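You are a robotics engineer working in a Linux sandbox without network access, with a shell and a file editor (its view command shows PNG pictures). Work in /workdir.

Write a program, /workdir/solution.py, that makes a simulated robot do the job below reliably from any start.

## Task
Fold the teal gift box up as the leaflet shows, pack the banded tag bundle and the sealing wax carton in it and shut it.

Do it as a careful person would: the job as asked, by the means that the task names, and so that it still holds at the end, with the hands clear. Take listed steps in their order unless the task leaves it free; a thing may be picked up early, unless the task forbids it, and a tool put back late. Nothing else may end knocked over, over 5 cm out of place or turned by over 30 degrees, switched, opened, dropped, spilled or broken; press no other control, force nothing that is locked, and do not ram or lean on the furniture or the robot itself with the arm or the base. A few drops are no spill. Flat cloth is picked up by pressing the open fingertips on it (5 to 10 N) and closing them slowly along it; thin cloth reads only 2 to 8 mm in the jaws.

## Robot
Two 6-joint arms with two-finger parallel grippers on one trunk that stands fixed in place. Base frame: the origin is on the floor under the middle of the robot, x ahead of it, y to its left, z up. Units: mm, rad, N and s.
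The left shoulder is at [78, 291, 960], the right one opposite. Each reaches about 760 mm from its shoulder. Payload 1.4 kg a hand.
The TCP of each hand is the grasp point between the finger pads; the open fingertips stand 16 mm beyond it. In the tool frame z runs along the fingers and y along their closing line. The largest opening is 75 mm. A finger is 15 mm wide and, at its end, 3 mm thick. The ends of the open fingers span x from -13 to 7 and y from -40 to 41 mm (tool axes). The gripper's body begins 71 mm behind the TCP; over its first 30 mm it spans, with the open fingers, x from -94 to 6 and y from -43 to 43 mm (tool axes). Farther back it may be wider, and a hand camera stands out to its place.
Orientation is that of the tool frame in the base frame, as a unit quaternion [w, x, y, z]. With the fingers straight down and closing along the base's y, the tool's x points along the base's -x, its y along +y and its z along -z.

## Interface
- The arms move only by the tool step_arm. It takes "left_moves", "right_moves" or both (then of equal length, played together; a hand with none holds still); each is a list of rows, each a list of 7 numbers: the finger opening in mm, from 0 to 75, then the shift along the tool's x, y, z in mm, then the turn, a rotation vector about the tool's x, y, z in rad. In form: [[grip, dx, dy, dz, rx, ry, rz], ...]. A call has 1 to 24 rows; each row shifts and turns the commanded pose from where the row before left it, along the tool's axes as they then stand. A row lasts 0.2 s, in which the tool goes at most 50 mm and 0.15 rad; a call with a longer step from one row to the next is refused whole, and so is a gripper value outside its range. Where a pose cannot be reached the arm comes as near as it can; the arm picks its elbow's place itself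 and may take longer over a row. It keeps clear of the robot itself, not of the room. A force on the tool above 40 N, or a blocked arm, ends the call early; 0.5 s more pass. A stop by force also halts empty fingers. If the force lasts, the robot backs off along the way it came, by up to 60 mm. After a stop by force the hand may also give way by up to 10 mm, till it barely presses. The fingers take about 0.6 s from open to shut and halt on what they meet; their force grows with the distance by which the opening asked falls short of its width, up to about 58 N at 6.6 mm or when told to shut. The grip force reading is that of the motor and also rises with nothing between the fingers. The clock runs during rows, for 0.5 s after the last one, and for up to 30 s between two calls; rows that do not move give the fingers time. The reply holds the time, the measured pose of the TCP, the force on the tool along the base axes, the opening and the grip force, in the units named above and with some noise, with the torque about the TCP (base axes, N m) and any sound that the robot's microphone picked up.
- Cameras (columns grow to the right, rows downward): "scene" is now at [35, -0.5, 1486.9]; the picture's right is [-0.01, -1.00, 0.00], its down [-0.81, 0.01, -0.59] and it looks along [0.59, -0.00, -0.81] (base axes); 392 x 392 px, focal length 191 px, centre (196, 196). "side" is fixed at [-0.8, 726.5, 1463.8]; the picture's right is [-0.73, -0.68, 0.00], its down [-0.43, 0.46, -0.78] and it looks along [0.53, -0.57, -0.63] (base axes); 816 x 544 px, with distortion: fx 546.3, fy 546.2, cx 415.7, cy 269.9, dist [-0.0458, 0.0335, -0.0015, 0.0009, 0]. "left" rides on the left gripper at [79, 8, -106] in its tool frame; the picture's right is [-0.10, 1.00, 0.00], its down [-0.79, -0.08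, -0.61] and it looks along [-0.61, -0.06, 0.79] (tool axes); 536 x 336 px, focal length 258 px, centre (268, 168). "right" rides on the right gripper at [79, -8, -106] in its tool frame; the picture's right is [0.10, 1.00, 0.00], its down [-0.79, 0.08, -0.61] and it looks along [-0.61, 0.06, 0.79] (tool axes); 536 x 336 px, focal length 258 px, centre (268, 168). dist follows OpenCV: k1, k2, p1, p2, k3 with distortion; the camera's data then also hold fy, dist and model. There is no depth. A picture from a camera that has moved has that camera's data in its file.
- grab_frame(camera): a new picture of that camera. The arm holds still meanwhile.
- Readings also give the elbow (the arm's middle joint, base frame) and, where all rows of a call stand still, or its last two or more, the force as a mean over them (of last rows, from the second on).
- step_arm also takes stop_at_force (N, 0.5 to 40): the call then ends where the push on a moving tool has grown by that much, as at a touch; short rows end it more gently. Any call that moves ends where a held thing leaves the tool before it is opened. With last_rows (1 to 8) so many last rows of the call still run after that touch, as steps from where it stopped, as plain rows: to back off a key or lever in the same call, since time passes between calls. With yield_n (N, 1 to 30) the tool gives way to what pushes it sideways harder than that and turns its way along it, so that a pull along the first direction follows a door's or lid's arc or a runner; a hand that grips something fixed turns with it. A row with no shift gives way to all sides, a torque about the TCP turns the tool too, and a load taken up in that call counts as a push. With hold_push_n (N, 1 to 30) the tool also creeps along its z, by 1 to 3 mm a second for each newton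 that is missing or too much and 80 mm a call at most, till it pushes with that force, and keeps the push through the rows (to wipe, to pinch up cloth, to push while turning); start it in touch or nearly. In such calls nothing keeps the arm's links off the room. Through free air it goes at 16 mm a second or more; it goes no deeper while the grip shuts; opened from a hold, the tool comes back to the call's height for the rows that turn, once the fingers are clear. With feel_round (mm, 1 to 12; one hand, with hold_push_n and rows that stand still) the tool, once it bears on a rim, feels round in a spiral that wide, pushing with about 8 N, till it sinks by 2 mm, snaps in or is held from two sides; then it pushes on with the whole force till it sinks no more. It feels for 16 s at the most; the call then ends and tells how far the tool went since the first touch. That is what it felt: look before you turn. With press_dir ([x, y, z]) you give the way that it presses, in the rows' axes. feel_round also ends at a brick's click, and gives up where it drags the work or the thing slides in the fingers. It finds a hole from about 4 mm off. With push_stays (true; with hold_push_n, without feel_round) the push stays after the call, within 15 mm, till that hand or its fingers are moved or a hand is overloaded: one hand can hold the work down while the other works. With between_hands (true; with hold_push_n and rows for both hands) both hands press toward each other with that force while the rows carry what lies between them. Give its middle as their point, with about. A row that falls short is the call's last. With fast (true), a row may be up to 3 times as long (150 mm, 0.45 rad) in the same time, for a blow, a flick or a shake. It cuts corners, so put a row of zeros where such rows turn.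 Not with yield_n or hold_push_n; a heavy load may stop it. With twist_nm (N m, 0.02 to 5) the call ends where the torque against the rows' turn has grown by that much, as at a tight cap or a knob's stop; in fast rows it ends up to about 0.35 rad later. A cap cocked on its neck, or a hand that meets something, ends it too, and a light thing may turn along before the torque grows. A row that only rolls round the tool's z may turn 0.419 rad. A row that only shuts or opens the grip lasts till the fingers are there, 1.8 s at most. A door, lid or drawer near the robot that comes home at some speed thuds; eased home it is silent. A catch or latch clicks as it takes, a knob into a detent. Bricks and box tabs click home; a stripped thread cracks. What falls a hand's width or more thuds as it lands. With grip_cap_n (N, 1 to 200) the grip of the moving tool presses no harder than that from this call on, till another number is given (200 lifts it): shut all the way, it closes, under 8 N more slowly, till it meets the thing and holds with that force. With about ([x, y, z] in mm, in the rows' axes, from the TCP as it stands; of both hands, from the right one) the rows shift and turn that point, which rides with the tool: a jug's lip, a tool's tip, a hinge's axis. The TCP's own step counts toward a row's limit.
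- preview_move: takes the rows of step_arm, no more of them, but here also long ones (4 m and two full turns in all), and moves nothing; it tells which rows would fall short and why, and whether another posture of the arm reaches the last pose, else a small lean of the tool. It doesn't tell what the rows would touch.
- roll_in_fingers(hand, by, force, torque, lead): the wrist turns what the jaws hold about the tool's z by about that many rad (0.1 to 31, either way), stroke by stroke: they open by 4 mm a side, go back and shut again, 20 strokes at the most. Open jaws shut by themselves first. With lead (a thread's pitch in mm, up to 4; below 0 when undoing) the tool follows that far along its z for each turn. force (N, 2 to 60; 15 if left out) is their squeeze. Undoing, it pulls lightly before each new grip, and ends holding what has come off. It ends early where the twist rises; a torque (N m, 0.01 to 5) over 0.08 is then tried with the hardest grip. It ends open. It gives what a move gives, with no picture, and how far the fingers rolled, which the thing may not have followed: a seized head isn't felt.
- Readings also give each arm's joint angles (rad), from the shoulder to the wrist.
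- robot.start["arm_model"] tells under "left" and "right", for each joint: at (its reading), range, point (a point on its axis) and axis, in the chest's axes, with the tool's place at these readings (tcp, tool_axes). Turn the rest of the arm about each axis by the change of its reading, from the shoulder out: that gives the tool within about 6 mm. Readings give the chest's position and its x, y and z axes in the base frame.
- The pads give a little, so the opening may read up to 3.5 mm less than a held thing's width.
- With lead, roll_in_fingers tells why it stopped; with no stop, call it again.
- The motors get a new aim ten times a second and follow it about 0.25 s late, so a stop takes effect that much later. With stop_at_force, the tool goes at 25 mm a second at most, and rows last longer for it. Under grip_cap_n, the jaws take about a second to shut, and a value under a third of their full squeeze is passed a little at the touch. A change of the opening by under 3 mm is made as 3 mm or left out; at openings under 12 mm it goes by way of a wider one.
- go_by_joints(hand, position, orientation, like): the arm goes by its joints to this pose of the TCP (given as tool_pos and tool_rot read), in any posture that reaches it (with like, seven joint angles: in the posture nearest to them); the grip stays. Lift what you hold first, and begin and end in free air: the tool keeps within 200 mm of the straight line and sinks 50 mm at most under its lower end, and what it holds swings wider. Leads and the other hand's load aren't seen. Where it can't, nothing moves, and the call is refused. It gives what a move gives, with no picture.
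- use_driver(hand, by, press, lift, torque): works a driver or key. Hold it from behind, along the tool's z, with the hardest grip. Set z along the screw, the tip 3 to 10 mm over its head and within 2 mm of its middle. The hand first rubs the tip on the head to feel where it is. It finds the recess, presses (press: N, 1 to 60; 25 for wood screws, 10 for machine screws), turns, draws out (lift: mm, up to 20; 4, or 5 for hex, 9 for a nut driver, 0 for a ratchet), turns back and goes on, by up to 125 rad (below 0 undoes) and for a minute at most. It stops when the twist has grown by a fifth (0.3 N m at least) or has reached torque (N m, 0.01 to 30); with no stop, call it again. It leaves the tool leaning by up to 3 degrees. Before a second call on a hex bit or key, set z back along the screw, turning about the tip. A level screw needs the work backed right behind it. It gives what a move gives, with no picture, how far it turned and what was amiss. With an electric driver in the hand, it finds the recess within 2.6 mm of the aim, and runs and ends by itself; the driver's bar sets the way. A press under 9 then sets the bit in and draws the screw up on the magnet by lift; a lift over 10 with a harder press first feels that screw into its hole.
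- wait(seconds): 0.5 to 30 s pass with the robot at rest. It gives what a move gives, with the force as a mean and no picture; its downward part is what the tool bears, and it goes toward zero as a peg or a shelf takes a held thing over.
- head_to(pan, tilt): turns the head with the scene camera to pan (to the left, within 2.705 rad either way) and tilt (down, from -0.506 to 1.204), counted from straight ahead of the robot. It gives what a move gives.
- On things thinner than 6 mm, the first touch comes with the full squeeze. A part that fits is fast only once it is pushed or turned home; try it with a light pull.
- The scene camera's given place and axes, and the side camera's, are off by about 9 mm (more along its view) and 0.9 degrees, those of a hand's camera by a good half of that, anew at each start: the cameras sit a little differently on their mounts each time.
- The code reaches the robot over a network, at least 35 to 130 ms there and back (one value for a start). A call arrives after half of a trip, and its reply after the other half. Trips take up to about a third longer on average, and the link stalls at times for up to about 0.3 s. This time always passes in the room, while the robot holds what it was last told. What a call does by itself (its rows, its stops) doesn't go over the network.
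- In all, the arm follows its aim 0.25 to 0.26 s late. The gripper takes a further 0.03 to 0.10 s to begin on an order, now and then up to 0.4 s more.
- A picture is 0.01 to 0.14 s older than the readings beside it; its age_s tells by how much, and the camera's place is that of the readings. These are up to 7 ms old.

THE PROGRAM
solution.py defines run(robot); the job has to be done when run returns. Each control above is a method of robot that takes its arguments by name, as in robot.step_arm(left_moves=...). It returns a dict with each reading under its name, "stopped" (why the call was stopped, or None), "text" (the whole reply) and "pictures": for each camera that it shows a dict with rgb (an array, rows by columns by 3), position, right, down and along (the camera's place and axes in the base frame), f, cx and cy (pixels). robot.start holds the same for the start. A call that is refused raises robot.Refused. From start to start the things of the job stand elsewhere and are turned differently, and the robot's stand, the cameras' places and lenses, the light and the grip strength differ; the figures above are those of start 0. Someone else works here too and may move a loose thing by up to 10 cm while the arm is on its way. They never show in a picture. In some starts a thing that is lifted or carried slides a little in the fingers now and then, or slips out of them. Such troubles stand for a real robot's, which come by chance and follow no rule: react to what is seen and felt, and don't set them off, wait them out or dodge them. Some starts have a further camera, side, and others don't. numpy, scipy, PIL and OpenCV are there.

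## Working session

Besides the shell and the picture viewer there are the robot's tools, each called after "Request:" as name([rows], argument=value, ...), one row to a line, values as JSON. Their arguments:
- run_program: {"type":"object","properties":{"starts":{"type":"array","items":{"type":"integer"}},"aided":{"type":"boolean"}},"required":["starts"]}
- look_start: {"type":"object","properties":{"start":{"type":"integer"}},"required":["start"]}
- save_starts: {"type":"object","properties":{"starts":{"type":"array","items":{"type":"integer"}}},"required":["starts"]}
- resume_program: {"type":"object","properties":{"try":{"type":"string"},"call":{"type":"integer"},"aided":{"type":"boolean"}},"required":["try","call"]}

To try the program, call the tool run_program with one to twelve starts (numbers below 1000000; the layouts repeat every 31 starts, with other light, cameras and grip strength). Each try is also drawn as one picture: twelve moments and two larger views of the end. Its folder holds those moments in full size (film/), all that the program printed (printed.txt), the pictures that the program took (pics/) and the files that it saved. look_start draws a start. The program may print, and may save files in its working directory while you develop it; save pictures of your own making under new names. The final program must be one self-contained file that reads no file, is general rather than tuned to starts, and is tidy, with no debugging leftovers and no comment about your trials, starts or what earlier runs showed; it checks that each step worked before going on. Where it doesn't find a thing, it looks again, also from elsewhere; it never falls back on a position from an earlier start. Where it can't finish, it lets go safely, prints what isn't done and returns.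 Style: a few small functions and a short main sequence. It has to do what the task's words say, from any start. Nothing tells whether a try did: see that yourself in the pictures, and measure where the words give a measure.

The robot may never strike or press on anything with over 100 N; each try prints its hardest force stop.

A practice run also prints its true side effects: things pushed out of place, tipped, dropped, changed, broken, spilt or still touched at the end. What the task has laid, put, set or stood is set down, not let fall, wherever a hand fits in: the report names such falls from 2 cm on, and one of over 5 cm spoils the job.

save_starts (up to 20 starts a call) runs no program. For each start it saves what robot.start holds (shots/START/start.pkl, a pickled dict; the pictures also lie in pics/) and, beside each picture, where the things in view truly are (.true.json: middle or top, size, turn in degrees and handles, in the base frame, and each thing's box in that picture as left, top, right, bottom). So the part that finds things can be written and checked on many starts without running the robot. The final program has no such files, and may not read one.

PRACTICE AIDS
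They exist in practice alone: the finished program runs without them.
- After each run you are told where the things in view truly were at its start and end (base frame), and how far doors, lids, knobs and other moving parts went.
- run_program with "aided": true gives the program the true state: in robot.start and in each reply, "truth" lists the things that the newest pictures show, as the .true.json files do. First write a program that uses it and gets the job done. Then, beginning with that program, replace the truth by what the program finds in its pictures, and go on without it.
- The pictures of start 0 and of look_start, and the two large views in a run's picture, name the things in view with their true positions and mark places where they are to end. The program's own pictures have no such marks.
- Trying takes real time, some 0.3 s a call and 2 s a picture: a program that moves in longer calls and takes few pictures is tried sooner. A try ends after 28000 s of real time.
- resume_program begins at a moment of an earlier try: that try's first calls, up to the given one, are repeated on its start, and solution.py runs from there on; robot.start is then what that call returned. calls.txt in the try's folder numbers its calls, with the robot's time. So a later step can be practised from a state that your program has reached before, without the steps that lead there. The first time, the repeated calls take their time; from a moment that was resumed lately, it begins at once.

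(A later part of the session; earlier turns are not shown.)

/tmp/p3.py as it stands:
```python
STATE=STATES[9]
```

```bash
cd /workdir; cat src/d_move.py src/j_shut.py
```

```text
# ---------------------------------------------------------------- moving

APART = 45          # mm that the arms keep between them


class Aim:
    """A point of the tool at a place, with the tool's axes, its opening and the force it pushes with.

    `pace` is in mm a row. `grip` is the opening to ask for where the jaws are to press on something.
    """

    def __init__(self, place, axes, opening, point=FINGERTIPS, push=(0, 0, 0), pace=40, grip=None):
        self.place, self.axes, self.opening, self.grip = vec(*place), axes, opening, grip
        self.point, self.push, self.pace = vec(*point), vec(*push), pace

    def tool(self):
        return pose(self.place - self.axes @ self.point, self.axes)

    def order(self):
        return self.opening if self.grip is None else self.grip

    def balls(self, coarse=False):
        return moved(self.tool(), hand_balls(round(self.opening), coarse))

    def but(self, **changes):
        return Aim(**{**vars(self), **changes})

    def shifted(self, *by):
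        return self.but(place=self.place + by)

    def eased(self, *by):
        """The same without a push, and perhaps shifted."""
        return self.but(place=self.place + (by or 0), push=(0, 0, 0), pace=30)

    def seen_from(self, frame):
        return self.but(place=apply(frame, self.place), axes=frame[:3, :3] @ self.axes, push=frame[:3, :3] @ self.push)


def still(aim, rows):
    """Keeps an aim up for some rows, stirring a little against the joints' friction."""
    return [aim.shifted(0, 0, .3 * (i % 2)) for i in range(rows)]


def landing(aim):
    """Comes down on a spot without a push, which would lead the soft arm astray in the air, and presses only then."""
    touch = aim.eased(0, 0, -3).but(pace=5)
    return [aim.eased(0, 0, 9), touch, touch.shifted(0, 0, -.3), aim.but(push=aim.push * min(1, 5 / norm(aim.push))), aim]


class Arm:
    """Turns wanted joint angles into rows, allowing for the joints' friction and give."""

    def __init__(self, hand):
        self.hand, self.slack, self.bias = hand, np.zeros(6), np.zeros(6)

    def read(self, reply):
        w, *axis = vec(*reply[self.hand + '_tool_rot'])
        turn = 2 * np.arctan2(norm(axis), w) * vec(*axis) / max(norm(axis), 1e-9)
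        self.measured = pose(reply[self.hand + '_tool_pos'], rot(turn))
        self.q, self.width = backward(self.hand, self.measured), reply[self.hand + '_gripper_width']

    def start_afresh(self, lost=True):
        """After a stop the robot's commanded pose is known only roughly, till the next rest in free air."""
        self.wanted, self.command, self.push, self.lost = self.q, self.measured, np.zeros(3), lost

    def bearable(self, q, point, push):
        """As much of a push as the arm can keep up between calls without counting as blocked."""
        lead = forward(self.hand, pushing(self.hand, q, point, push)) - forward(self.hand, q)
        return push * min(1, 82 / max(norm(lead[:3, 3]), 1))

    def command_for(self, q, point, push):
        self.slack = np.clip(self.slack + (q - self.wanted) / .002, -1, 1)
        self.wanted, self.push = q, push
        return forward(self.hand, pushing(self.hand, q, point, push) + STICTION * self.slack + self.bias)

    def rows_needed(self, command, speed):
        D = inv(self.command) @ command
        return int(max(norm(D[:3, 3]) / 49, norm(rotvec(D[:3, :3])) / .148) / speed) + 1

    def rows_to(self, command, count):
        rows = []
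        for left in range(count, 0, -1):
            D = inv(self.command) @ command
            row = np.r_[np.round(D[:3, 3] / left, 1), np.round(rotvec(D[:3, :3]) / left, 3)]
            self.command = self.command @ nudge(row)
            rows.append([float(self.opening), *map(float, row)])
        return rows


class Rig:
    """The robot, with what is known of it and of the box."""

    def __init__(self, robot):
        self.robot, self.arms, self.heard, self.table = robot, {h: Arm(h) for h in HANDS}, '', None
        pictures = robot.start['pictures']
        self.take(robot.start)
        for arm in self.arms.values():
            arm.start_afresh(False)
            arm.opening = 75
        self.given_mounts = {h: inv(self.arms[h].measured) @ camera_pose(pictures[h]) for h in HANDS}
        self.belief = Belief({h: find_mount(pictures[h], h) for h in HANDS})

    def take(self, reply):
        self.reply = reply
        for arm in self.arms.values():
            arm.read(reply)

    def tool(self, hand):
        return self.belief.tool(hand, self.arms[hand].q)

    def aimed(self, hand):
        return self.belief.tool(hand, self.arms[hand].wanted)

    def send(self, rows, options):
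        """Runs rows; tells whether all were done."""
        total = len(next(iter(rows.values())))
        for i in range(0, total, 24):
            self.take(self.robot.step_arm(**{h + '_moves': r[i:i + 24] for h, r in rows.items()}, **options))
            self.heard += str(self.reply.get('heard') or '')
            short = [h for h in rows if self.reply['stopped'] or any(key.startswith(h + ' hand') for key in self.reply)]
            if short:
                for h in short if i + 24 >= total else rows:
                    self.arms[h].start_afresh()
                return False
        return True

    def play(self, path, **options):
        """Runs a list of {hand: (joints, opening, point, push)}; tells whether all of it was done."""
        rows = {h: [] for h in path[0]}
        for i, moment in enumerate(path):
            pause, commands = i == len(path) - 1 or max(map(len, rows.values())) > 20, {}
            for h, (q, opening, point, push) in moment.items():
                arm = self.arms[h]
                arm.opening = np.clip(opening, 0, 75)
                commands[h] = arm.command_for(q, point, arm.bearable(q, point, push) if pause else push)
            count = max(self.arms[h].rows_needed(commands[h], 2 if options.get('fast') else 1) for h in rows)
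            rows = {h: rows[h] + self.arms[h].rows_to(commands[h], count) for h in rows}
            if pause:
                if not self.send(rows, options):
                    return False
                rows = {h: [] for h in rows}
        return True

    def go(self, ways, frame=None, **options):
        """Takes each hand straight through its list of aims, both in step. Aims are in the box's frame unless another is given."""
        frame = self.belief.box() if frame is None else frame
        now, path = {h: (self.aimed(h), self.arms[h].push) for h in ways}, []
        for aims in zip(*ways.values()):
            legs, count = {}, 1
            for h, aim in zip(ways, aims):
                aim, (T, push) = aim.seen_from(frame), now[h]
                start, turn = apply(T, aim.point), rotvec(aim.axes @ T[:3, :3].T)
                count = max(count, norm(aim.place - start) / aim.pace, norm(aim.tool()[:3, 3] - T[:3, 3]) / 40,
                            norm(turn) / min(.12, aim.pace / 250), norm(aim.push - push) / 6)
                legs[h], now[h] = (aim, start, T[:3, :3], turn, push), (aim.tool(), aim.push)
            for t in np.linspace(0, 1, int(np.ceil(count - 1e-3)) + 1)[1:]:
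                path.append({h: (self.belief.joints(h, aim.but(place=start + t * (aim.place - start), axes=rot(t * turn) @ R).tool()),
                                 aim.order(), aim.point, push + t * (aim.push - push))
                             for h, (aim, start, R, turn, push) in legs.items()})
        return self.play(path, **options)

    def outer_share(self, hand, aim):
        """What share of a downward push is borne by the finger that does not hold the aim's point."""
        across = turned(self.tool(hand), -2 * aim.point * (0, 1, 0)) / 1000
        force, torque = (vec(*self.reply[hand + key]) for key in ('_wrist_force', '_wrist_torque'))
        full = np.cross(across, (0, 0, max(force[2], 10)))
        return .5 + torque @ full / (full @ full)

    def off_aim(self, hand, aim):
        """By how much the hand's point lies beyond an aim, in the box's frame."""
        return apply(inv(self.belief.box()) @ self.tool(hand), aim.point) - aim.place

    def touched(self, hand, height):
        """Takes in that a fingertip rests on something so high above the table."""
        arm = self.arms[hand]
        corners = [(x, side * (arm.width / 2 + thick), TIP) for x in (-8, 7) for side in (-1, 1) for thick in (0, 3)]

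        def lowest(x):
            return apply(self.belief.tool(hand, arm.q, x), corners)[:, 2].min() - TABLE
        if abs(lowest(self.belief.x) - height) < 12:
            self.belief.learn(lowest, height, 1)

    def settle(self, hand):
        """Learns from a rest in free air by how much the arm misses its aim."""
        arm = self.arms[hand]
        if arm.lost or abs(arm.wanted - arm.q).max() > .025:
            arm.wanted, arm.command, arm.lost = arm.q, arm.measured @ inv(forward(hand, arm.wanted)) @ arm.command, False
        arm.bias = np.clip(arm.bias + .5 * (arm.wanted - arm.q), -.012, .012)

    def reachable_above(self, hand, T, height):
        """Joint angles with the fingertips above those of T, leant outward as far as the wrist needs."""
        tips = apply(T, FINGERTIPS)
        tips[2] = max(tips[2], TABLE + height)
        out = tips - SHOULDER[hand]
        heading, best = np.degrees(np.arctan2(out[1], out[0])), None
        for lean in (*range(0, 61, 5), *range(-5, -31, -5)):
            q = self.belief.joints(hand, Aim(tips, leaning(lean, heading) @ T[:3, :3], 0).tool())
            if best is None or joint_room(q) > joint_room(best):
                best = q
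            if joint_room(q) > .06:
                break
        return best

    def between(self, hand, start, goal):
        """Joint angles from one posture to another, never lower than the line between both ends."""
        ends = [apply(forward(hand, q), FINGERTIPS) for q in (start, goal)]
        way = []
        for t in np.linspace(0, 1, int(max(abs(goal - start).max() / .2, norm(ends[1] - ends[0]) / 50)) + 2)[1:]:
            q = start + t * (goal - start)
            T = forward(hand, q)
            sunk = (1 - t) * ends[0][2] + t * ends[1][2] - apply(T, FINGERTIPS)[2]
            higher = backward(hand, pose((0, 0, sunk)) @ T)
            way.append(higher if sunk > 1 and joint_room(higher) > .02 else q)
        return way

    def commanded_balls(self, hand):
        arm = self.arms[hand]
        return arm_balls(hand, backward(hand, arm.command), arm.opening)

    def route(self, hand, goal, opening):
        """A way to those joint angles that keeps clear of the robot, the other arm and the box."""
        start, other = self.arms[hand].wanted, self.commanded_balls(OTHER[hand])
        frames, to_box, best = panel_frames(self.belief.angles()), inv(self.belief.box()), (-np.inf, None)

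        def room(q):
            balls, own = arm_balls(hand, q, opening), moved(to_box @ self.belief.tool(hand, q), hand_balls(round(opening), True))
            return min(body_room(hand, balls), gap(balls, other) - APART, box_gap(own, frames) - 8)

        def aside(q, swing, up):
            return self.reachable_above(hand, pose((0, 0, up)) @ self.belief.tool(hand, q - vec(swing, 0, 0, 0, 0, 0)), 0)

        enough = min(room(start), room(goal), 0) - 1
        for swing, up in ((0, 0), (.25, 0), (0, 80), (.5, 40), (.25, 150), (.8, 100), (.5, 220)):
            stops = [start, aside(start, swing, up), aside(goal, swing, up), goal] if swing or up else [start, goal]
            way = [q for a, b in zip(stops, stops[1:]) for q in self.between(hand, a, b)]
            least = min(map(room, way))
            if least > best[0] and min(map(joint_room, way)) > -.02:
                best = (least, way)
            if best[0] > enough:
                break
        return best[1] or [goal]

    def rise(self, hand, height):
        """Lifts a hand straight up if its fingertips are lower than that."""
        if apply(self.aimed(hand), FINGERTIPS)[2] < TABLE + height - 3:
            T = self.belief.tool(hand, self.reachable_above(hand, self.aimed(hand), height))
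            self.go({hand: [Aim(apply(T, FINGERTIPS), T[:3, :3], self.arms[hand].opening)]}, pose())

    def travel(self, hand, aim, height=80, frame=None, gently=False):
        """Takes a hand over the top of the box to rest above an aim."""
        frame = self.belief.box() if frame is None else frame
        goal = self.reachable_above(hand, frame @ aim.tool(), height)
        self.belief.new_posture(hand)
        for _ in range(3):
            self.rise(hand, min(height, 80))
            way = self.route(hand, goal, aim.opening)
            if self.play([{hand: (q, aim.order(), FINGERTIPS, np.zeros(3))} for q in way + way[-1:]], fast=not gently):
                return self.settle(hand)
            self.rise(hand, 130)
        raise Trouble(f'the {hand} arm cannot get through')

    def park(self, *hands):
        for h in hands:
            out = 50 if h == LEFT else -35
            aim = Aim(SHOULDER[h] + (290 * cos(out), 290 * sin(out), -20), hand_axes(90 + out, 20, out), 75)
            if norm(self.aimed(h)[:3, 3] - aim.tool()[:3, 3]) > 30:
                self.travel(h, aim, 190, pose())

    def picture(self, camera):
        picture = dict(self.robot.grab_frame(camera=camera)['pictures'][camera], name=camera)
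        if camera in HANDS:
            picture['joints'] = backward(camera, camera_pose(picture) @ inv(self.given_mounts[camera]))
        picture['arms'] = {h: (arm.q, arm.width) for h, arm in self.arms.items()}
        return self.prepared(picture)

    def prepared(self, picture):
        """Adds to a picture how teal each pixel is, with nan where the robot's own arms may be."""
        hidden, to_camera = np.zeros(picture['rgb'].shape[:2], np.uint8), inv(self.belief.camera(picture))
        for h, (q, width) in picture['arms'].items():
            balls = moved(to_camera @ self.belief.tool(h, q) @ inv(forward(h, q)), arm_balls(h, q, width, False))
            for ball in balls[balls[:, 2] > 50 + balls[:, 3]]:
                radius = (ball[3] + (1.5 if h == picture['name'] else 8)) * picture['f'] * norm(ball[:3]) / ball[2] ** 2
                cv2.circle(hidden, tuple(int(v) for v in project(picture, ball[:3])), int(radius) + 1, 1, -1)
        if picture['name'] in HANDS:
            hidden[int(project(picture, apply(inv(self.belief.mounts[picture['name']]), (8, 0, -63)))[1]):] = 1
        else:
            platform = apply(to_camera, [(x, y, 860) for x, y in ((160, 416), (160, -416), (0, -416), (0, 416))])
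            cv2.fillConvexPoly(hidden, project(picture, platform).astype(np.int32), 1)
        picture['teal'], picture['blue'] = tealness(picture['rgb'])
        picture['teal'][hidden > 0] = np.nan
        return picture

    def look(self, camera, picture=None):
        """Updates the belief from one picture; tells whether the box was seen as believed."""
        return self.belief.see(picture or self.picture(camera), min(apply(self.tool(h), FINGERTIPS)[2] for h in HANDS) > TABLE + 45)


# ---------------------------------------------------------------- the lid

def lid_frames(rig, back, lid, **others):
    return panel_frames({**rig.belief.angles(), 'back': back, 'lid': lid, **others})


def slope(rig):
    """How far the lid is from lying flat on the box."""
    return 180 - rig.belief.angles()['back'] - rig.belief.angles()['lid']


def lift_move(rig):
    """The jaws take the flap and swing the lid up, and with it the back wall, whose crease is the softer; a side wall is held down."""
    def build(pitch, flip):
        at, angles = across((0, 0), 90, 0, pitch, flip), rig.belief.angles()

        def on_flap(back, width, radius=14, grip=None):
            lid = angles['lid'] + max(back - angles['back'], 0) / 6
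            _, v, z = apply(lid_frames(rig, back, lid)['flap'], (0, 300.6 + radius, 0))
            return at(v, z, min(back + lid + angles['flap'] - 90, 25), width, pace=30, grip=grip)
        rest, swing = angles['back'], [on_flap(back, 3, grip=0) for back in (12, 26, 40, 56) if back > angles['back'] + 5]
        return dict(above=[on_flap(rest, 36, 75)], down=[on_flap(rest, 36)], grip=still(on_flap(rest, 3, grip=0), 5), swing=swing + still(swing[-1], 11),
                    free=[on_flap(40, 3, grip=0), on_flap(20, 3, grip=0), on_flap(20, 40), on_flap(20, 40), on_flap(20, 40, 75)])
    return Move(rig, LEFT, build, ('flap', 'lid'), {'swing': {'back': 56, 'lid': 9}, 'free': {'back': 20}},
                pinch_move(rig, RIGHT, 12, ((20, 0, -20, 40), .0002)), pitch=PITCHES, flip=FLIPS)


def lift_lid(rig):
    """Creases the back wall, so that the lid stands far enough off the table for a finger to get under it."""
    for _ in range(4):
        if 180 - slope(rig) > 8:
            return
        make_room(rig, [lift_move(rig)], lambda: lid_moves(rig), 0)
        move = lift_move(rig)
        move.begin()
        move.do('above', 'down', grip_cap_n=200)
        move.do('grip', grip_cap_n=25)
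        if rig.arms[LEFT].width < 8.5:
            move.do('swing', 'free', brace=.01) or move.let_go()
        else:
            rig.go({LEFT: move.aims['down'] * 2 + move.aims['above']})
        move.holder.let_go()
        rig.belief.expect('back', 17, 8)
        rig.belief.loosen(('lid', 'flap'), 4)
        sight(rig, LEFT, 5, 2.5)
    raise Trouble("the back wall's crease does not stay folded")


def sweep_move(rig):
    """A finger slips under the lid and pushes it up till the back wall stands. Then the jaws open:
    the upper finger folds the lid over till the lower one meets the back wall."""
    def build(pitch, flip):
        at, (back, lid) = across((0, 86.6), -90, 0, pitch, flip), (rig.belief.angles()[name] for name in ('back', 'lid'))

        def under(back, lid, reach, force):
            aim, _ = touching(lid_frames(rig, back, lid), 'lid', (0, 137.6 + reach), at(0, 0, 48, 0).axes, drop=np.clip((65 - back - lid) * .6, 0, 22))
            return aim.but(push=force * vec(0, -sin(back + lid), cos(back + lid)), pace=20)
        if back + lid < 70:
            first = under(max(back, 8), lid, 140, 0)
            stages = dict(above=[first.eased(0, 40, 25)], near=[first.eased(0, 25, 0), first], swing=[
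                under(rise, lid + rise / 11, reach, force) for rise, reach, force in ((28, 135, 0), (48, 110, .5), (68, 75, 1.5), (90, 46, 3)) if rise > back + 5])
            stages['swing'] += stroke(at, (2, 97, 48, 0, 3, 0), *[(-44, 42, 50, 72, 3, 1)] * 3)
        else:
            x = -51 * cos(back) - 50 * cos(back + lid) - 62
            stages = dict(above=[at(x - 30, 80, 50, 72, -1)], near=[at(x, 42, 50, 72, -1)], swing=stroke(at, (x, 42, 50, 72, 0, 0), (x / 2, 42, 50, 72, 2, 1)))
        force = 11 if lid < 20 else 4
        return dict(stages, fold=stroke(at, (-40, 42, 50, 72, 3, 1), (-30, 44, 50, 72, force, force / 2), (-1.4, 44, 50, 72, .7 * force + 2, 4), (-1.4, 43, 44, 64, 6, 4),
                                        (-1.4, 42, 35, 54, 4, 4.5)), hold=[at(-1.4, 42, 35, 54, -1, (.5, -4.5))],
                    down=stroke(at, (-1.4, 42, 35, 54, 0, 4.5), (-1.4, 42, 24, 48, 0, 6)), home=[at(-1.4, 42, 16, 46, -1, (.5, -7.5))],
                    free=[at(-6, 46, 20, 50, -1), at(-30, 60, 35, 60, -1), at(-110, 60, 45, 60, -1), at(-130, 90, 45, 60, -1)])
    folds = {'swing': {'back': 90, 'lid': 10}, **{stage: {'back': 90, 'lid': lid} for stage, lid in (('fold', 66), ('hold', 66), ('down', 80), ('home', 90), ('free', 90))}}
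    return Move(rig, LEFT, build, ('back', 'lid', 'flap'), folds, backstop(rig), pitch=(range(-45, 46, 15), .002), flip=FLIPS)


def backstop(rig):
    """Two open fingertips stand against the front wall."""
    def build(flip, lean, toward):
        aim, _ = touching(panel_frames(rig.belief.angles()), 'front', (0, -126), hand_axes(180 * flip, lean, 90 + toward), 66)
        return dict(above=[aim.eased(0, -16, 50)], down=[aim.eased(0, -14, 0)], hold=[aim.shifted(0, -1, 0).but(pace=8)],
                    free=[aim.eased(0, -22, 4), aim.eased(0, -50, 70)])
    return Move(rig, RIGHT, build, FRONT, flip=FLIPS, lean=((45, 52), 0), toward=((0, -15, 15, -30, 30), .003))


def tuck_move(rig, start=None):
    """A shut finger bends the flap in till it lies flat on the finger, upright, and leads it down behind the front wall.
    Then it presses the lid home."""
    def build(flip, pitch):
        at, rest, high = across((0, 0), 90, 0, pitch, flip), rig.belief.angles()['flap'], start or np.clip(slope(rig), 17, 40)

        def on_flap(rise, flap, force, tilt=14):
            aim, back = touching(lid_frames(rig, 89, 91 - rise, flap=flap), 'flap', (0, 329), at(0, 0, tilt, 0).axes)
            hinge = vec(0, 86.6, 52.4) - aim.place
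            return aim.but(push=hinge / norm(hinge) * force, pace=8), back
        first, back = on_flap(high, rest, 0, 30)
        bend = [on_flap(high, rest + t * (90 + high - rest), 7 * t, 30 - 16 * t)[0] for t in (.25, .5, .75, 1)]
        down = [on_flap(rise, 90 + rise, 8.5)[0] for rise in np.linspace(high, 12, 4)]
        home = Aim((0, -55, 55), first.axes, 0, push=(0, 0, -9), pace=8)
        return dict(above=[on_flap(high, rest, 0, 42)[0].eased(0, -45, 15)], bend=[first.eased(*10 * back), first, *bend, *still(down[0], 3)],
                    down=down[1:] + still(down[-1], 2), over=[down[-1].eased(0, 0, 1), down[-1].eased(0, -12, 6), down[-1].eased(0, -16, 45)],
                    home=[home.eased(0, 0, 40), *landing(home), *still(home, 12)], free=[home.eased(), home.eased(0, -60, 75)])
    folds = {stage: {'back': 89, 'lid': lid} for stage, lid in (('above', 66), ('bend', 66), ('down', 80), ('over', 85), ('home', 90), ('free', 90))}
    return Move(rig, RIGHT, build, ('lid', 'flap'), folds, flip=FLIPS, pitch=(range(-40, 41, 10), .002))


def lid_moves(rig):
    return [sweep_move(rig), tuck_move(rig, 24)]


def lower_lid(rig, sweep):
    """Swings the lid over till it stands a little open under the left finger; tells whether it got there."""
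    sweep.begin()
    done = all(sweep.do(*stages, brace=.7, grip_cap_n=200) and sweep.lag(stages[-1]) < 18 for stages in (('above', 'near', 'swing'), ('fold', 'hold')))
    if not done:
        sweep.let_go()
    sweep.holder.let_go()
    rig.belief.expect('back', *(89, 3) if done else (45, 15))
    rig.belief.expect('lid', *(66, 9) if done else (20, 20))
    return done


def tuck_in(rig, sweep):
    tuck = tuck_move(rig)
    tuck.choose()
    tuck.come()
    for _ in range(5):
        tuck.rebuild()
        tuck.do('above')
        rig.belief.unsettle(4, 2)
        if not (rig.look(RIGHT) or rig.look('scene')) or 19 < slope(rig) < 32:
            break
        change = np.clip(.5 * (slope(rig) - 25), -8, 8)
        for stage in ('hold', 'down', 'home'):
            sweep.aims[stage] = [aim.shifted(0, 0, -change) for aim in sweep.aims[stage]]
        sweep.do('hold', 'hold', 'hold')
        rig.belief.expect('lid', rig.belief.angles()['lid'] + change, 7)
    tuck.rebuild()
    tuck.holder, sweep.landed = sweep, rig.off_aim(LEFT, sweep.aims['hold'][-1])
    tuck.do('above', 'bend', brace=.6)
    tuck.do('down', brace=.6, meanwhile='down')
    tuck.do('over', 'home', brace=.6, meanwhile='home')
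    tuck.let_go()
    sweep.let_go()


def shut(rig):
    for _ in range(5):
        lift_lid(rig)
        make_room(rig, lid_moves(rig), enough=.02)
        sweep = sweep_move(rig)
        if lower_lid(rig, sweep):
            tuck_in(rig, sweep)
            rig.take(rig.robot.wait(seconds=2))
            expect_all(rig, {'near wing': 92, 'far wing': 92, 'flap': 90}, 4)
            rig.belief.expect('back', 85, 7)
            rig.belief.expect('lid', 78, 15)
        search(rig, rig.belief.place.copy(), (42, 42, 12))
        if slope(rig) < 8:
            return
        rig.belief.expect('flap', 68, 8)
        rig.look('scene')
    raise Trouble('the lid does not stay shut')
```

```bash
cd /workdir; cat dev/rsim.py dev/res.py /tmp/r8.py; cat dev/devrig.py dev/p2.py dev/p3.py dev/b.sh
```

```text
"""quasi-static batch simulation of the roll (dev only). x inward, z up from the front hinge axis, u lateral."""
import numpy as np,sys
exec(open('/workdir/src/a_geo.py').read())
D=np.pi/180
PL=[(413,133,0),(360,170,0),(420,120,-15),(380,150,20),(450,110,5),(400,190,-10)]
def tool_of(place,x,z,tilt,w,pitch):
    B=flat_pose(*place)@flat_pose(0,-86.6,90,0); R=hand_axes(0,tilt,0,pitch); pt=vec(0,-w/2,TIP)
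    return B@pose(vec(x,0,z+1.4)-R@pt,R),pt,B
def best_pitch(place,W):
    return max(range(-40,41,10),key=lambda p:min(min(joint_room(backward(RIGHT,tool_of(place,*w[:4],p)[0])) for w in W),.14)-.002*abs(p))
def scen(n,seed=0,splits=((30,30),),**kw):
    r=np.random.default_rng(seed); S={}
    sp=np.array(splits,float)[np.arange(n)%len(splits)]; S['split']=np.arange(n)%len(splits)
    S['t0'],S['i0']=(sp+r.normal(0,2.5,(n,2))).T; S['vt']=sp[:,0]<10; S['vi']=sp[:,1]<10
    S['f0']=r.uniform(42,54,n); S['s0']=r.uniform(78,81,n); S['e0']=r.uniform(72,84,n)
    S['mu']=r.uniform(.35,.45,n); S['muf']=r.uniform(.85,1.3,n); S['k']=r.uniform(.8,1.2,(n,7))*r.uniform(.9,1.1,(n,1))
    S['dx']=r.normal(0,2.5,n); S['dz']=r.normal(0,2.5,n); S['dth']=r.normal(0,1,n)*D; S['st']=r.uniform(.7,1.4,(n,6)); S['pl']=r.integers(0,len(PL),n)
    S['held']=np.ones(n,bool); S['bias']=r.normal(0,.4,(n,6))*STICTION
    S['gain']=np.ones(n); S['sn']=np.full(n,81.); S['cf']=np.full(n,1e-3); S['cc']=np.full(n,1e-3); S['kb']=np.full(n,50.); S['k4']=np.full(n,1e7); S['kv']=np.full(n,4.); S['yv']=np.full(n,17.)
    for k,v in kw.items(): S[k]=S[k]*0+v
    return S
def simulate(W,S,dt=.04,trace=False):
    """W rows: x,z,tilt,w,Fx,Fz,cap,duration"""
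    W=np.array(W,float); n=len(S['mu']); W=W if W.ndim==3 else np.repeat(W[None],n,0)
    ts=np.r_[0,np.cumsum(W[0,1:,7])]; T=np.arange(0,ts[-1]+.3,dt); rowsT=np.arange(0,T[-1]+.4,.2)
    M=np.array([np.interp(rowsT,ts,e) for e in np.eye(len(ts))]).T; W=W.copy(); W0=W.copy()
    pit=S['pit']; B=(flat_pose(*S['place'].T)@flat_pose(0,-86.6,90,0))[:,None]
    def ip(A):
        k=T/.2; i=k.astype(int); f=(k-i).reshape(-1,*[1]*(A.ndim-2)); return A[:,i]*(1-f)+A[:,i+1]*f
    def commands():
        path=M@W[...,:7]
        R=spin(path[...,2]*D,(0,-1,0))@hand_axes(0)@spin(pit*D,(0,1,0))[:,None]; pt=np.stack([0*path[...,3],-path[...,3]/2,0*path[...,3]+TIP],-1)
        Tt=B@pose(np.stack([path[...,0],0*path[...,0],path[...,1]+1.4],-1)-(R@pt[...,None])[...,0],R); qs=backward(RIGHT,Tt); slack=np.zeros_like(qs)
        for k in range(1,len(rowsT)): slack[:,k]=np.clip(slack[:,k-1]+(qs[:,k]-qs[:,k-1])/.002,-1,1)
        F=turned(B,np.stack([path[...,4],0*path[...,4],path[...,5]],-1))*S['gain'][:,None,None]; cs=pushing(RIGHT,qs,pt,F)-qs+STICTION*slack+S['bias'][:,None]
        pl,ln,_=chain(RIGHT,qs); vv=np.cross(ln,apply(Tt,FINGERTIPS)[...,None,:]-pl)@B[...,:3,:3]; js=np.stack([vv[...,0],vv[...,2],-(ln@B[...,:3,1:2])[...,0]],-2)
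        return ip(qs),ip(cs),ip(js),ip(path)
    QW,QC,JJ,P=commands(); P0=P.copy(); fb={int(round(t/dt)):j for j,t in enumerate(ts) if W.shape[2]>8 and W[:,j,8:].any()}
    # dofs: f t i sA eA sB eB | dq6 | w
    q=np.zeros((n,16)); q[:,:7]=np.c_[S['f0'],S['t0'],S['i0'],np.where(S['held'],89,81),S['e0'],S['s0'],S['e0']]*D; q[:,13]=P[:,0,3]
    K=vec(6.4,3.1,3.1,5.7,1.3,5.7,1.3)*S['k']/D; band=vec(5,6,6,8.5,8,8.5,8)*D; fr=K*band
    rest=q[:,:7]-band; rest[:,[3,5]]=(S['sn'][:,None]-8.5)*D; q[:,5]+=(S['sn']-81)*D; virgin=np.c_[S['vt'],S['vi']]; rest[:,1:3][virgin]=0
    KP=STIFFNESS*1000; fj=KP*STICTION*S['st']; v=np.zeros((n,16)); out=[]; ar=np.arange(n)
    KN=60.; L=vec(51,6.7,47.7); lam=None
    for k in range(len(T)):
        if k in fb:
            j=fb[k]; W[:,j+1:,:2]-=(W[:,j,8:10]*np.clip(out[-1][:,12:14],-15,15))[:,None]; QW,QC,JJ,P=commands()
        x,z,tilt,w,_,_,cap=P[:,k].T; J3=JJ[:,k]; qdot=(QW[:,k]-QW[:,max(k-1,0)])/dt
        def centre(p): p=p.T; return np.c_[p[0]+p[3]/2*cos(p[2]),p[1]+p[3]/2*sin(p[2]),p[2]*D]
        hw=centre(P[:,max(k-1,0)]); hv=(centre(P[:,k])-hw)/dt
        h=hw+np.c_[S['dx'],S['dz'],S['dth']]+(J3@q[:,7:13,None])[...,0]; hr=h-np.c_[S['dx'],S['dz'],S['dth']]; h=h+J3[:,:,3]*q[:,14:15]; h[:,0]+=q[:,15]
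        ang=np.cumsum(q[:,:3],1); d=np.stack([-np.cos(ang),np.sin(ang)],-1); H=np.concatenate([np.zeros((n,1,2)),np.cumsum(d*L[:,None],1)],1)
        def chainJ(p,j):       # velocity (x,z) of a point on panel j
            J=np.zeros((n,2,16))
            for m in range(j+1): r=p-H[:,m]; J[:,0,m]=r[:,1]; J[:,1,m]=-r[:,0]
            return J
        jaw=np.c_[np.cos(h[:,2]),np.sin(h[:,2])]; up=np.c_[-jaw[:,1],jaw[:,0]]
        def handJ(p,s):
            r=p-h[:,:2]; J=np.zeros((n,2,16)); J[:,0,7:13]=J3[:,0]-r[:,1:]*J3[:,2]; J[:,1,7:13]=J3[:,1]+r[:,:1]*J3[:,2]; J[:,:,13]=s*jaw/2; J[:,:,14]=J[:,:,10]; J[:,0,15]=1
            return J,hv[:,:2]+hv[:,2:]*np.c_[-r[:,1],r[:,0]]
        C=[]
        def near(p,j):
            a=np.clip(((p-H[:,j])*d[:,j]).sum(1),0,L[j]); c=H[:,j]+a[:,None]*d[:,j]; e=p-c; r=norm(e,axis=1)+1e-9; return c,e/r[:,None],r
        def add(gap_,nn,J2,v0,mu,Ju=None):
            cr=S['cf'] if mu is S['muf'] else S['cc']
            tt=np.c_[-nn[:,1],nn[:,0]]; R=np.stack([nn,tt],1)
            C.append((gap_,np.concatenate([R@J2,np.zeros((n,1,16)) if Ju is None else Ju[:,None]],1),np.c_[(R@v0[...,None])[...,0],np.zeros(n)],mu,cr))
        for b in(3,5):
            s,e=q[:,b],q[:,b+1]; rad=np.c_[np.cos(s),0*s,np.sin(s)]; inn=np.c_[-np.sin(s),0*s,np.cos(s)]; X=vec(0,1,0)   # (u out,x,z)
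            al=-np.cos(e)[:,None]*X+np.sin(e)[:,None]*inn; no=np.sin(e)[:,None]*X+np.cos(e)[:,None]*inn
            for (a,l,o),js in(((49.3,37.7,1.4),(1,2)),((49.3,37.7,-1.4),(0,1,2)),((39.5,58,-1.4),(0,)),((4,58,-1.4),(0,)),((8,58,1.4),(2,)),((39.5,58,1.4),(2,))):
                p3=a*rad+l*al+o*no+3.3*X; Je=np.zeros((n,3,16)); Je[:,0,b]=-p3[:,2]; Je[:,2,b]=p3[:,0]; Je[:,:,b+1]=l*no-o*al
                for j in js:
                    c,nn,r=near(p3[:,1:],j); inw=np.c_[d[:,j,1],-d[:,j,0]]; sg=np.where(((nn*inw).sum(1)<-.99)&(r<4),-1,1)
                    add(sg*r-1.4,nn*sg[:,None],Je[:,1:]-chainJ(c,j),np.zeros((n,2)),S['mu'],Je[:,0])
        for s in(-1,1):
            tip=h[:,:2]+s*jaw*(q[:,13:14]/2+1.)+up*1.
            for j in range(3):
                c,nn,r=near(tip,j); Jh,v0=handJ(c,s); add(r-2.4,nn,Jh-chainJ(c,j),v0,S['muf'])
                p=H[:,j+1]; a=((p-tip)*up).sum(1); g=((tip-p)*jaw).sum(1)*s-2.4
                Jh,v0=handJ(p,s); add(np.where((a>0)&(g>-2.5),g,9),s*jaw,Jh-chainJ(p,j),v0,S['muf'])
        E=H[:,2]+51.6*d[:,2]; slot=(E[:,0]<7.6); Z=np.zeros((n,2)); one=np.ones((n,1))
        add(np.where(slot|(E[:,1]<.6),E[:,1]+.5,E[:,1]-1.4),one*vec(0,1),chainJ(E,2),Z,S['mu'])
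        add(np.where(E[:,1]<1.1,7.6-E[:,0],9),one*vec(-1,0),chainJ(E,2),Z,S['mu'])
        G=np.stack([c[0] for c in C],1); J=np.stack([c[1] for c in C],1); V0=np.stack([c[2] for c in C],1); MU=np.stack([c[3] for c in C],1); CR=np.stack([c[4] for c in C],1)
        act=np.argsort(G,1)[:,:12]; G,J,V0,MU,CR=(A_[ar[:,None],act] for A_ in(G,J,V0,MU,CR))
        Kh=K.copy(); Kh[:,1:3]=np.where(virgin,K[:,1:3]*S['kv'][:,None],K[:,1:3])
        Q=np.zeros((n,16)); Kd=np.zeros((n,16)); Q[:,:7]=-Kh*(q[:,:7]-rest); Kd[:,:7]=Kh
        Q[:,7:13]=KP*(QC[:,k]-q[:,7:13]); Kd[:,7:13]=KP; Kd[:,14]=S['k4']; Kd[:,15]=S['kb']; Q[:,14:]=-Kd[:,14:]*q[:,14:]
        def stop(i,lim,kk,on):
            on=on&(q[:,i]+v[:,i]*dt>lim); Q[:,i]-=on*kk*(q[:,i]-lim); Kd[:,i]+=on*kk
        stop(0,90.5*D,3e4,(q[:,3]>86*D)|(q[:,5]>86*D)); stop(3,92*D,2e4,True); stop(5,92*D,2e4,True); stop(1,135*D,1e4,True); stop(2,135*D,1e4,True)
        Q[:,3]-=S['held']*5e3*(q[:,3]-90*D); Kd[:,3]+=S['held']*5e3
        fw=8.8*(w-q[:,13]); Q[:,13]=np.clip(fw,-cap,60)/1.; Kd[:,13]=np.where(fw>-cap,8.8,0)
        damp=np.r_[K[0]*.04,KP*.05,.15,1e3,.02]*np.ones((n,1))
        for it in range(9):
            vc=(J@v[:,None,:,None])[...,0]+V0; g=G+vc[...,0]*dt; N=np.maximum(-g,0)*KN
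            lam=N if it==0 else .5*(lam+N)
            on=(g<0)|(lam>.02)&(g<.02); ct=np.minimum(MU*lam/np.maximum(np.hypot(vc[...,1],vc[...,2]),.15),1/CR)
            Wt=np.stack([on*KN*dt,ct,ct],-1); rhs=np.stack([on*KN*-G,0*G,0*G],-1)-Wt*V0
            Jf=J.reshape(n,-1,16); A=(Jf*Wt.reshape(n,-1,1)).swapaxes(1,2)@Jf; b=Q+(rhs.reshape(n,1,-1)@Jf)[:,0]
            dg=damp+Kd*dt; dg[:,:7]+=fr/np.maximum(abs(v[:,:7]),.004); cj=fj/np.maximum(abs(v[:,7:13]+qdot),.001); dg[:,7:13]+=cj; b[:,7:13]-=cj*qdot
            A[:,range(16),range(16)]+=dg; v=np.linalg.solve(A,b[...,None])[...,0]
        q=q+v*dt; q[:,13]=np.maximum(q[:,13],0)
        virgin=virgin&(abs(q[:,1:3]-rest[:,1:3])<S['yv'][:,None]*D)
        grow=np.maximum(.5*q[:,:7]-rest,0)*dt/1.5; grow[:,1:3][virgin]=0; rest=rest+grow
        o=h[:,:2]-jaw*q[:,13:14]/2
        out.append(np.c_[q[:,:7]/D,o,h[:,2]/D,q[:,13],-Q[:,13],hr[:,:2]-np.c_[np.cos(hr[:,2]),np.sin(hr[:,2])]*q[:,13:14]/2-P0[:,k,:2]])
    return T,np.array(out),ts
def good(o): e=o[-1]; return (e[:,0]>84)&(e[:,1]+e[:,2]>168)&(e[:,4]<97)&(e[:,6]<97)&(e[:,1]>50)
def show(T,o,ts,k):
    for t in list(ts)+[T[-1]]:
        r=o[min(np.searchsorted(T,t),len(T)-1),k]; print(f'{t:4.1f} f{r[0]:3.0f} t{r[1]:3.0f} i{r[2]:3.0f} sA{r[3]:3.0f} eA{r[4]:4.0f} sB{r[5]:3.0f} eB{r[6]:4.0f} o({r[7]:.0f},{r[8]:.0f}) th{r[9]:.0f} w{r[10]:.0f} G{r[11]:.0f}')
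def report(W,S,splits):
    T,o,ts=simulate(W,S); g=good(o); e=o[-1]
    lock=~g&(e[:,5]<87.5)&(e[:,6]<100); esc=~g&((e[:,4]>=100)|(e[:,6]>=100))
    print(' | '.join(f'{sp} {g[S["split"]==k].mean():.2f} L{lock[S["split"]==k].mean():.1f} E{esc[S["split"]==k].mean():.1f}' for k,sp in enumerate(splits)),f'all {g.mean():.2f}',flush=True); return T,o,ts
def behind(a,r): return -r*cos(a)-1.4*sin(a),r*sin(a)-1.4*cos(a)

def tips(f,total,r,rho,share=.45):
    t=total*share; A=51*vec(-cos(f),sin(f)); B=A+6.7*vec(-cos(f+t),sin(f+t)); a=f+total
    return vec(*behind(f,r)),B+rho*vec(-cos(a),sin(a))+1.4*vec(-sin(a),-cos(a))
def four(f,total,r,rho,tang,rad,dur,cap=32,f0=44,maxtilt=68):
    o,i=tips(f,total,r,rho); d=i-o; tilt=np.degrees(np.arctan2(d[1],d[0])); m=(o+i)/2; u=m/norm(m); F=(6.4*(f-f0)+30)/norm(m)*tang
    return (*o,min(tilt,maxtilt),min(norm(d),75),F*u[1]-rad*u[0],-F*u[0]-rad*u[1],cap,dur)
import os; os.environ['OMP_NUM_THREADS']=os.environ['OPENBLAS_NUM_THREADS']='1'
import sys,time,pickle; sys.path.insert(0,'/workdir/dev'); from rsim import *
np.set_printoptions(precision=1,suppress=True,linewidth=170)
sp=((22,76),(76,20),(50,42),(57,32),(37,60),(80,6),(7,85))
PP=np.array([(395,92,-13,0),(383,118,5,-10),(393,160,4,-20),(500,118,15,-30),(422,205,5,-40),(415,148,-2,-20),(455,123,33,-30),(398,150,-7,-20),(360,120,10,0),(440,90,0,-10)],float)
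def wide(n,seed,**kw):
    S=scen(n,seed,sp); r=np.random.default_rng(seed+1); ln=lambda m,s:m*np.exp(s*r.normal(size=n))
    S['f0']=r.uniform(43,52,n); S['e0']=r.uniform(75,84,n); S['s0']=r.uniform(79,81,n); S['place']=PP[(k:=r.integers(0,len(PP),n)),:3]; S['pit']=PP[k,3]
    S['mu']=ln(.45,.14); S['muf']=ln(.97,.2); S['cf']=ln(2,1); S['cc']=ln(.2,.8); S['kb']=ln(1.4,.5); S['k4']=ln(1e5,.3); S['kv']=ln(3,.2); S['yv']=ln(16.5,.15)
    S['k']=np.stack([ln(m,.13) for m in(.36,2.15,2.15,1,1,1,1)],1)*ln(1,.08)[:,None]; S['st']*=1.1; S['dx']=r.normal(-.5,3,n); S['dz']=r.normal(1.5,3,n); S['gain']=ln(1.05,.12)
    kw={**{k:float(v) for k,v in (a.split('=') for a in sys.argv if '=' in a)},**kw}
    if 'e0' in kw: S['e0']+=kw.pop('e0')-80
    for k,v in kw.items(): S[k]=S[k]*0+v
    return S
def reward(o,W):
    e=o[-1]; tot=e[:,1]+e[:,2]; c=lambda x:np.clip(x,0,1); ears=(np.maximum(e[:,4],e[:,6])<97)
    return good(o)+.3*c((e[:,1]-35)/30)*(tot>150)+.4*c((tot-110)/65)*ears+.2*ears+.2*c((e[:,5]-80)/8)*ears-.02*np.maximum(abs(W[:,:,4])-7,0).sum(1)-.02*np.maximum(-W[:,:,5]-10,0).sum(1)-.02*np.maximum(o[:,:,8].max(0)-42,0)
def expand(L,pauses):
    """L (...,K,8): x z tilt w in down gx gz"""
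    x,z,t,w,i,d,gx,gz=np.moveaxis(L,(-1,-2),(0,1)); o=0*x[0]; R=[(x[0]-20,z[0]+2,t[0],o+75,o,o,o+32,o,o,o)]; K=len(x)
    for k in range(K):
        R.append((x[k],z[k],t[k],w[k],i[k],-d[k],o+(32 if k<K-3 else 58),o+.6,o,o))
        if k in pauses: R.append((*R[-1][:7],o+.6,gx[k],gz[k]))
    return np.moveaxis(np.array(R),(0,1),(-2,-1))
if __name__=='__main__':
    name=sys.argv[1]; L,pauses,top=pickle.load(open(f'/tmp/es_{name}.pkl','rb')); L=np.array(L,float); r=np.random.default_rng(int(time.time())); K=len(L); t0=time.time()
    sig=np.zeros((K,8)); sig[:,:6]=(2,2,3,2.5,1,1); sig[-4:,3]=0; sig[-4:,0]=0; sig[-3:,2]=1.5; sig[0,3:6]=0; sig[list(pauses),6:]=.15*(L[list(pauses),6:].any())
    sm=np.exp(-.5*((np.arange(K)[:,None]-np.arange(K))/.8)**2); sm/=norm(sm,axis=1)[:,None]; m=0; g=0
    while time.time()-t0<float(sys.argv[2]):
        n=140; S=wide(n,r.integers(1e9)); S={k:np.concatenate([v,v]) for k,v in S.items()}; E=sm@r.normal(size=(n,K,8)); Ls=L+np.concatenate([E,-E])*sig
        Ls[...,3]=np.clip(Ls[...,3],0,75); Ls[...,2]=np.minimum(Ls[...,2],top+3); Ws=expand(Ls,pauses)
        T,o,ts=simulate(Ws,S,.06); R=np.nan_to_num(reward(o,Ws)); gr=((R[:n]-R[n:])[:,None,None]*E).mean(0)/2; m=.6*m+gr
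        L=L+1.3*m*sig; L[:,3]=np.clip(L[:,3],0,75); L[:,2]=np.minimum(L[:,2],top); g+=1
        if g%8==1: print(g,round(R.mean(),2),round(good(o).mean(),2),end='; ',flush=True)
        pickle.dump((L,pauses,top),open(f'/tmp/es_{name}.pkl','wb'))
    print(); print(L); report(expand(L,pauses),wide(350,1),sp)
import sys; sys.argv=['x']; sys.path.insert(0,'/workdir/dev'); from res import *
ns={}; s=open('/workdir/src/h_front.py').read(); exec(s[s.index('ROLL = '):s.index('def front_move')],ns)
L=np.array([(*r,.4,.55) for leg in ns['ROLL'] for r in leg],float)
def rep(W,S):
    T,o,ts=simulate(W,S,.05); g=good(o); e=o[-1]
    print(' | '.join(f'{p} {g[S["split"]==k].mean():.2f} t{np.median(e[g&(S["split"]==k),1]) if (g&(S["split"]==k)).any() else 0:.0f}' for k,p in enumerate(sp)),f'all {g.mean():.2f}',flush=True)
if __name__=='__main__':
  for ks in ((.36,2.15),(1,1),(1,2.15)):
    S=wide(210,1); S['k'][:,0]*=ks[0]/.36; S['k'][:,1:3]*=ks[1]/2.15; S['kv']*=4/3; print(ks); rep(expand(L,(2,4,6,8,11)),S)

import os, pickle, time, traceback
def fmt(v,n=0): return '['+' '.join(f'{x:.{n}f}' for x in v)+']'
SHORT={'left side':'near','right side':'far','front wall':'front','wall top':'top','inner wall':'inner','back wall':'back','lid':'lid','lid flap':'flap',
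 'left front ear':'near front ear','right front ear':'far front ear','left back ear':'near back ear','right back ear':'far back ear','left lid wing':'near wing','right lid wing':'far wing'}
ABB={n:(''.join(w[0] for w in n.split()) if ' ' in n else n) for n in CREASES}
START=int(os.getcwd().split('start')[-1].split('_')[0]) if 'start' in os.getcwd() else -1
LINES=[]
def log(*a): LINES.append(' '.join(map(str,a))); open('log.txt','a').write(LINES[-1]+'\n')
def draw(belief,c,k=1):
    im=cv2.resize(c['rgb'][...,::-1],None,fx=k,fy=k,interpolation=cv2.INTER_CUBIC); T=inv(belief.camera(c))@belief.box()
    for n,F in panel_frames(belief.angles()).items():
        Q=apply(T@F,raised(PANELS[n][3]))
        for a,b in zip(Q,np.roll(Q,1,0)):
            if min(a[2],b[2])>10: cv2.line(im,*[tuple(int(v) for v in np.clip(((project(c,x)+.5)*k-.5)*16,-1e6,1e6)) for x in(a,b)],(0,0,255),1,cv2.LINE_AA,4)
    return im
class Spy:
    def __init__(s,robot): s.r=robot; s.n=0; s.truth={}; s.start=robot.start; s.Refused=robot.Refused; s.log=[]; s.fresh=set(); s.t=0; s.note(robot.start); s.shown={}
    def note(s,r):
        s.fresh=set()
        for t in r.get('truth') or []: n=t['name'].replace('teal gift box ',''); s.truth[SHORT.get(n,n)]=t; s.fresh.add(SHORT.get(n,n))
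        s.t=r.get('time',s.t)
    def __getattr__(s,name):
        def call(**kw):
            if s.t>LIMIT: raise TimeoutError
            r=getattr(s.r,name)(**kw); s.n+=1; s.note(r)
            s.log.append((s.n,name,kw,{k:v for k,v in r.items() if k not in('pictures','text','truth')},s.angles()))
            for k,v in r.items():
                if (k in('stopped','heard') or k.startswith(('left hand','right hand'))) and v: log(f'   !{s.n} {k[:22]}: {str(v)[:80]}')
            return r
        return call
    def angles(s): return {n:t['now'] for n,t in s.truth.items() if 'now' in t}
    def place(s): t=s.truth['teal gift box']; return vec(*t['centre'][:2],t['yaw'])
    def changes(s):
        new={n:a for n,a in s.angles().items() if abs(a-s.shown.get(n,0))>1.5}; s.shown.update(new); out=[f'{ABB[n]}={a:.0f}' for n,a in new.items()]
        for n,t in s.truth.items():
            if 'centre' in t and 'now' not in t and 'yaw' in t and n not in CREASES:
                p=vec(*t['centre'],t['yaw'])
                if n not in s.shown: s.shown[n]=p
                elif (abs(p-s.shown[n])>(3,3,30 if 'box' in n else 3,1.5)).any(): s.shown[n]=p; out.append(n.split()[-1]+fmt(p[[0,1,3]] if 'box' in n else p))
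        return ' '.join(out)
def say(g,*a): log(g.robot.n,f'{g.robot.t:.0f}s',*a,g.robot.changes())
def wrap(owner,name):
    def deco(f):
        old=owner[name] if isinstance(owner,dict) else getattr(owner,name); new=lambda *a,**k: f(old,*a,**k)
        owner.__setitem__(name,new) if isinstance(owner,dict) else setattr(owner,name,new)
    return deco
def mark(g,name=''):
    d=dict(rig={k:v for k,v in vars(g).items() if k not in('robot','arms','belief','table')},n=g.robot.n,truth=g.robot.truth,arms={h:vars(a) for h,a in g.arms.items()},belief=vars(g.belief),table=g.table and vars(g.table))
    pickle.dump(d,open(f'state{g.robot.n}.pkl','wb')); say(g,'MARK',name)
def revive(robot,state):
    d=pickle.load(open(state,'rb')); g=Rig.__new__(Rig); g.__dict__.update(d['rig']); g.robot=robot; robot.n=d['n']; robot.truth={**d['truth'],**robot.truth}
    g.arms={h:Arm(h) for h in HANDS}; g.belief=Belief(d['belief']['mounts']); g.belief.__dict__.update(d['belief']); g.table=Table.__new__(Table); g.table.__dict__.update(d['table'])
    for h in HANDS: g.arms[h].__dict__.update(d['arms'][h])
    return g
FITS=[]; SNAP=True; LIMIT=900
def snap(g,name):
    cam='side' if 'side' in g.robot.start['pictures'] else 'scene'
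    p=g.robot.grab_frame(camera=cam)['pictures'][cam]
    if 'rgb' not in p or 'position' not in p: return
    c=apply(inv(camera_pose(p)),apply(g.belief.box(),(0,20,30))); x,y=project(p,c); k=p['f']/c[2]; s=420/(460*k)
    cv2.imwrite(f'd{g.robot.n:03d}_{name}.jpg',cv2.warpAffine(p['rgb'][...,::-1],np.array([[s,0,210-s*x],[0,s,170-s*y]]),(420,320),flags=cv2.INTER_CUBIC))
@wrap(Fit,'solve')
def _(old,s):
    r=old(s); FITS.append(s.agreement(r[0])); return r
@wrap(Fit,'surprises')
def _(old,s,z,*a):
    r=old(s,z,*a)
    if r: log('   SURPRISE',{ABB[k]:v for k,v in r.items()})
    return r
@wrap(Rig,'look')
def _(old,g,camera,picture=None):
    picture=picture or g.picture(camera); b=g.belief
    pickle.dump(dict(picture={k:v for k,v in picture.items() if k not in('teal','blue')},belief=vars(b),truth=g.robot.truth,fresh=g.robot.fresh),open(f'look{g.robot.n:03d}.pkl','wb'))
    tip=lambda: apply(inv(b.box())@g.tool(camera),FINGERTIPS) if camera in HANDS else b.place.copy()
    before=tip(); ok=old(g,camera,picture); t=g.robot.angles(); a=b.angles()
    wrong=' '.join(f'{ABB[n]}:{a[n]:.0f}/{t[n]:.0f}' for n in t if abs(a[n]-t[n])>4 and n in g.robot.fresh)
    e=b.place-g.robot.place() if 'teal gift box' in g.robot.fresh else np.zeros(3)
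    say(g,f'look {camera[0]} {FITS[-1][0]:.0f}/{FITS[-1][1]}{"" if ok else " BAD"} d{fmt(tip()-before)}',('E'+fmt(e))*int((abs(e)>(5,5,2)).any()),wrong and 'W '+wrong,'|')
    cv2.imwrite(f'fit{g.robot.n:03d}.jpg',draw(b,picture)); return ok
@wrap(Move,'do')
def _(old,m,*stages,**kw):
    r=old(m,*stages,**kw); g=m.rig; h=m.hand
    if SNAP and stages[-1] not in('above','free','grip','land','level','last','near','out',0,2,4) and m.build.__qualname__[:5] not in('press','pinch','fold_'): snap(g,h[0]+'_'+str(stages[-1]))
    if stages[-1] not in('above','free') or len(stages)>1:
        held=m.holder and hasattr(m.holder,'landed') and kw.get('brace')
        say(g,' ',h[0],'+'.join(map(str,stages)),f'e{fmt(g.off_aim(h,m.aims[stages[-1]][-1]))} g{g.arms[h].width:.0f}/{g.reply[h+"_gripper_force"]:.0f}',
            f'o{g.outer_share(h,m.aims["level"][0]):.2f}' if stages[-1] in('land','level') and 'level' in m.aims else f'F{norm(m.aims["last"][-1].push):.1f}' if stages[-1]=='last' else '',
            'h'+fmt(g.off_aim(m.holder.hand,m.holder.aims['hold'][-1])-m.holder.landed) if held else '')
    return r
@wrap(Move,'settle_on')
def _(old,m,n):
    old(m,n); log('  >',m.build.__qualname__.split('.')[0],m.hand[0],*[f'{k[:2]}{v}' for k,v in m.option.items()],f's{m.scores(m.rig.belief.place[None])[0,n]:.2f} c{m.costs[n]:.2f} pair{getattr(m,"score",0):.2f}')
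@wrap(globals(),'shift_box')
def _(old,g,mover,goal):
    say(g,'SHIFT',fmt(g.belief.place),'->',fmt(goal)); old(g,mover,goal)
@wrap(Item,'locate')
def _(old,s,g,picture,middle,reach,*a):
    r=old(s,g,picture,middle,reach,*a)
    if reach[2]<90:
        t=g.robot.truth.get(s.name); say(g,'locate',s.name.split()[-1],picture['name'][0],f'{r[0]:.2f}',fmt(r[1]),t and 'true'+fmt([*t['centre'],t['yaw']]))
        pickle.dump(dict(picture={k:v for k,v in picture.items() if k not in('teal','blue')},belief=vars(g.belief),truth=g.robot.truth,args=(s.name,middle,reach,*a)),open(f'item{g.robot.n:03d}.pkl','wb'))
    return r
@wrap(Rig,'play')
def _(old,g,path,**kw):
    for h in path[0]:
        m=min(joint_room(p[h][0]) for p in path)
        if m<-.005: log('   UNREACHABLE',h,round(m,2),fmt(min((p[h][0] for p in path),key=joint_room),2))
    return old(g,path,**kw)
for _n in ('survey','fold','fold_ears','raise_front','roll_over','lock_front','pack','lift_lid','lower_lid','shut'):
    @wrap(globals(),_n)
    def _(old,g,*a,_n=_n,**k):
        log('==',_n,*[x for x in a if isinstance(x,str)]); r=old(g,*a,**k); mark(g,_n); return r
STATE=None; STATES={}
def plan(): return [survey,fold_sides,fold_front,fold_lid,pack_box,shut_box]
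def run(robot):
    global STATE
    STATE=STATE or (robot.start['time']>1 and STATES[START]); t=time.time(); robot=Spy(robot); g=revive(robot,STATE) if STATE else Rig(robot)
    try:
        for step in plan():
            try: step(g)
            except Trouble as e: say(g,'TROUBLE',e); print('TROUBLE',e); withdraw(g); break
        else: withdraw(g)
    except Exception: log(traceback.format_exc()); print(LINES[-1][-300:])
    finally: pickle.dump(robot.log,open('log.pkl','wb')); print('real',round(time.time()-t),'sim',round(robot.t))
LIMIT=1150
STATES={9:'/workdir/runs/051_start9/state402.pkl'}
def relock(g): expect_all(g,LOCKED,1); g.belief.fixed=tuple(LOCKED)
def plan(): return [relock,shut_box] if STATE else [survey,fold_sides,fold_front,fold_lid,pack_box,shut_box]
LIMIT=1000
STATES={9:'/workdir/runs/053_start9/state418.pkl'}
def plan(): return [shut]
#!/bin/bash
cd /workdir; cat src/[a-y]_*.py dev/devrig.py "$@" > solution.py; python3 -m py_compile solution.py && echo built
```

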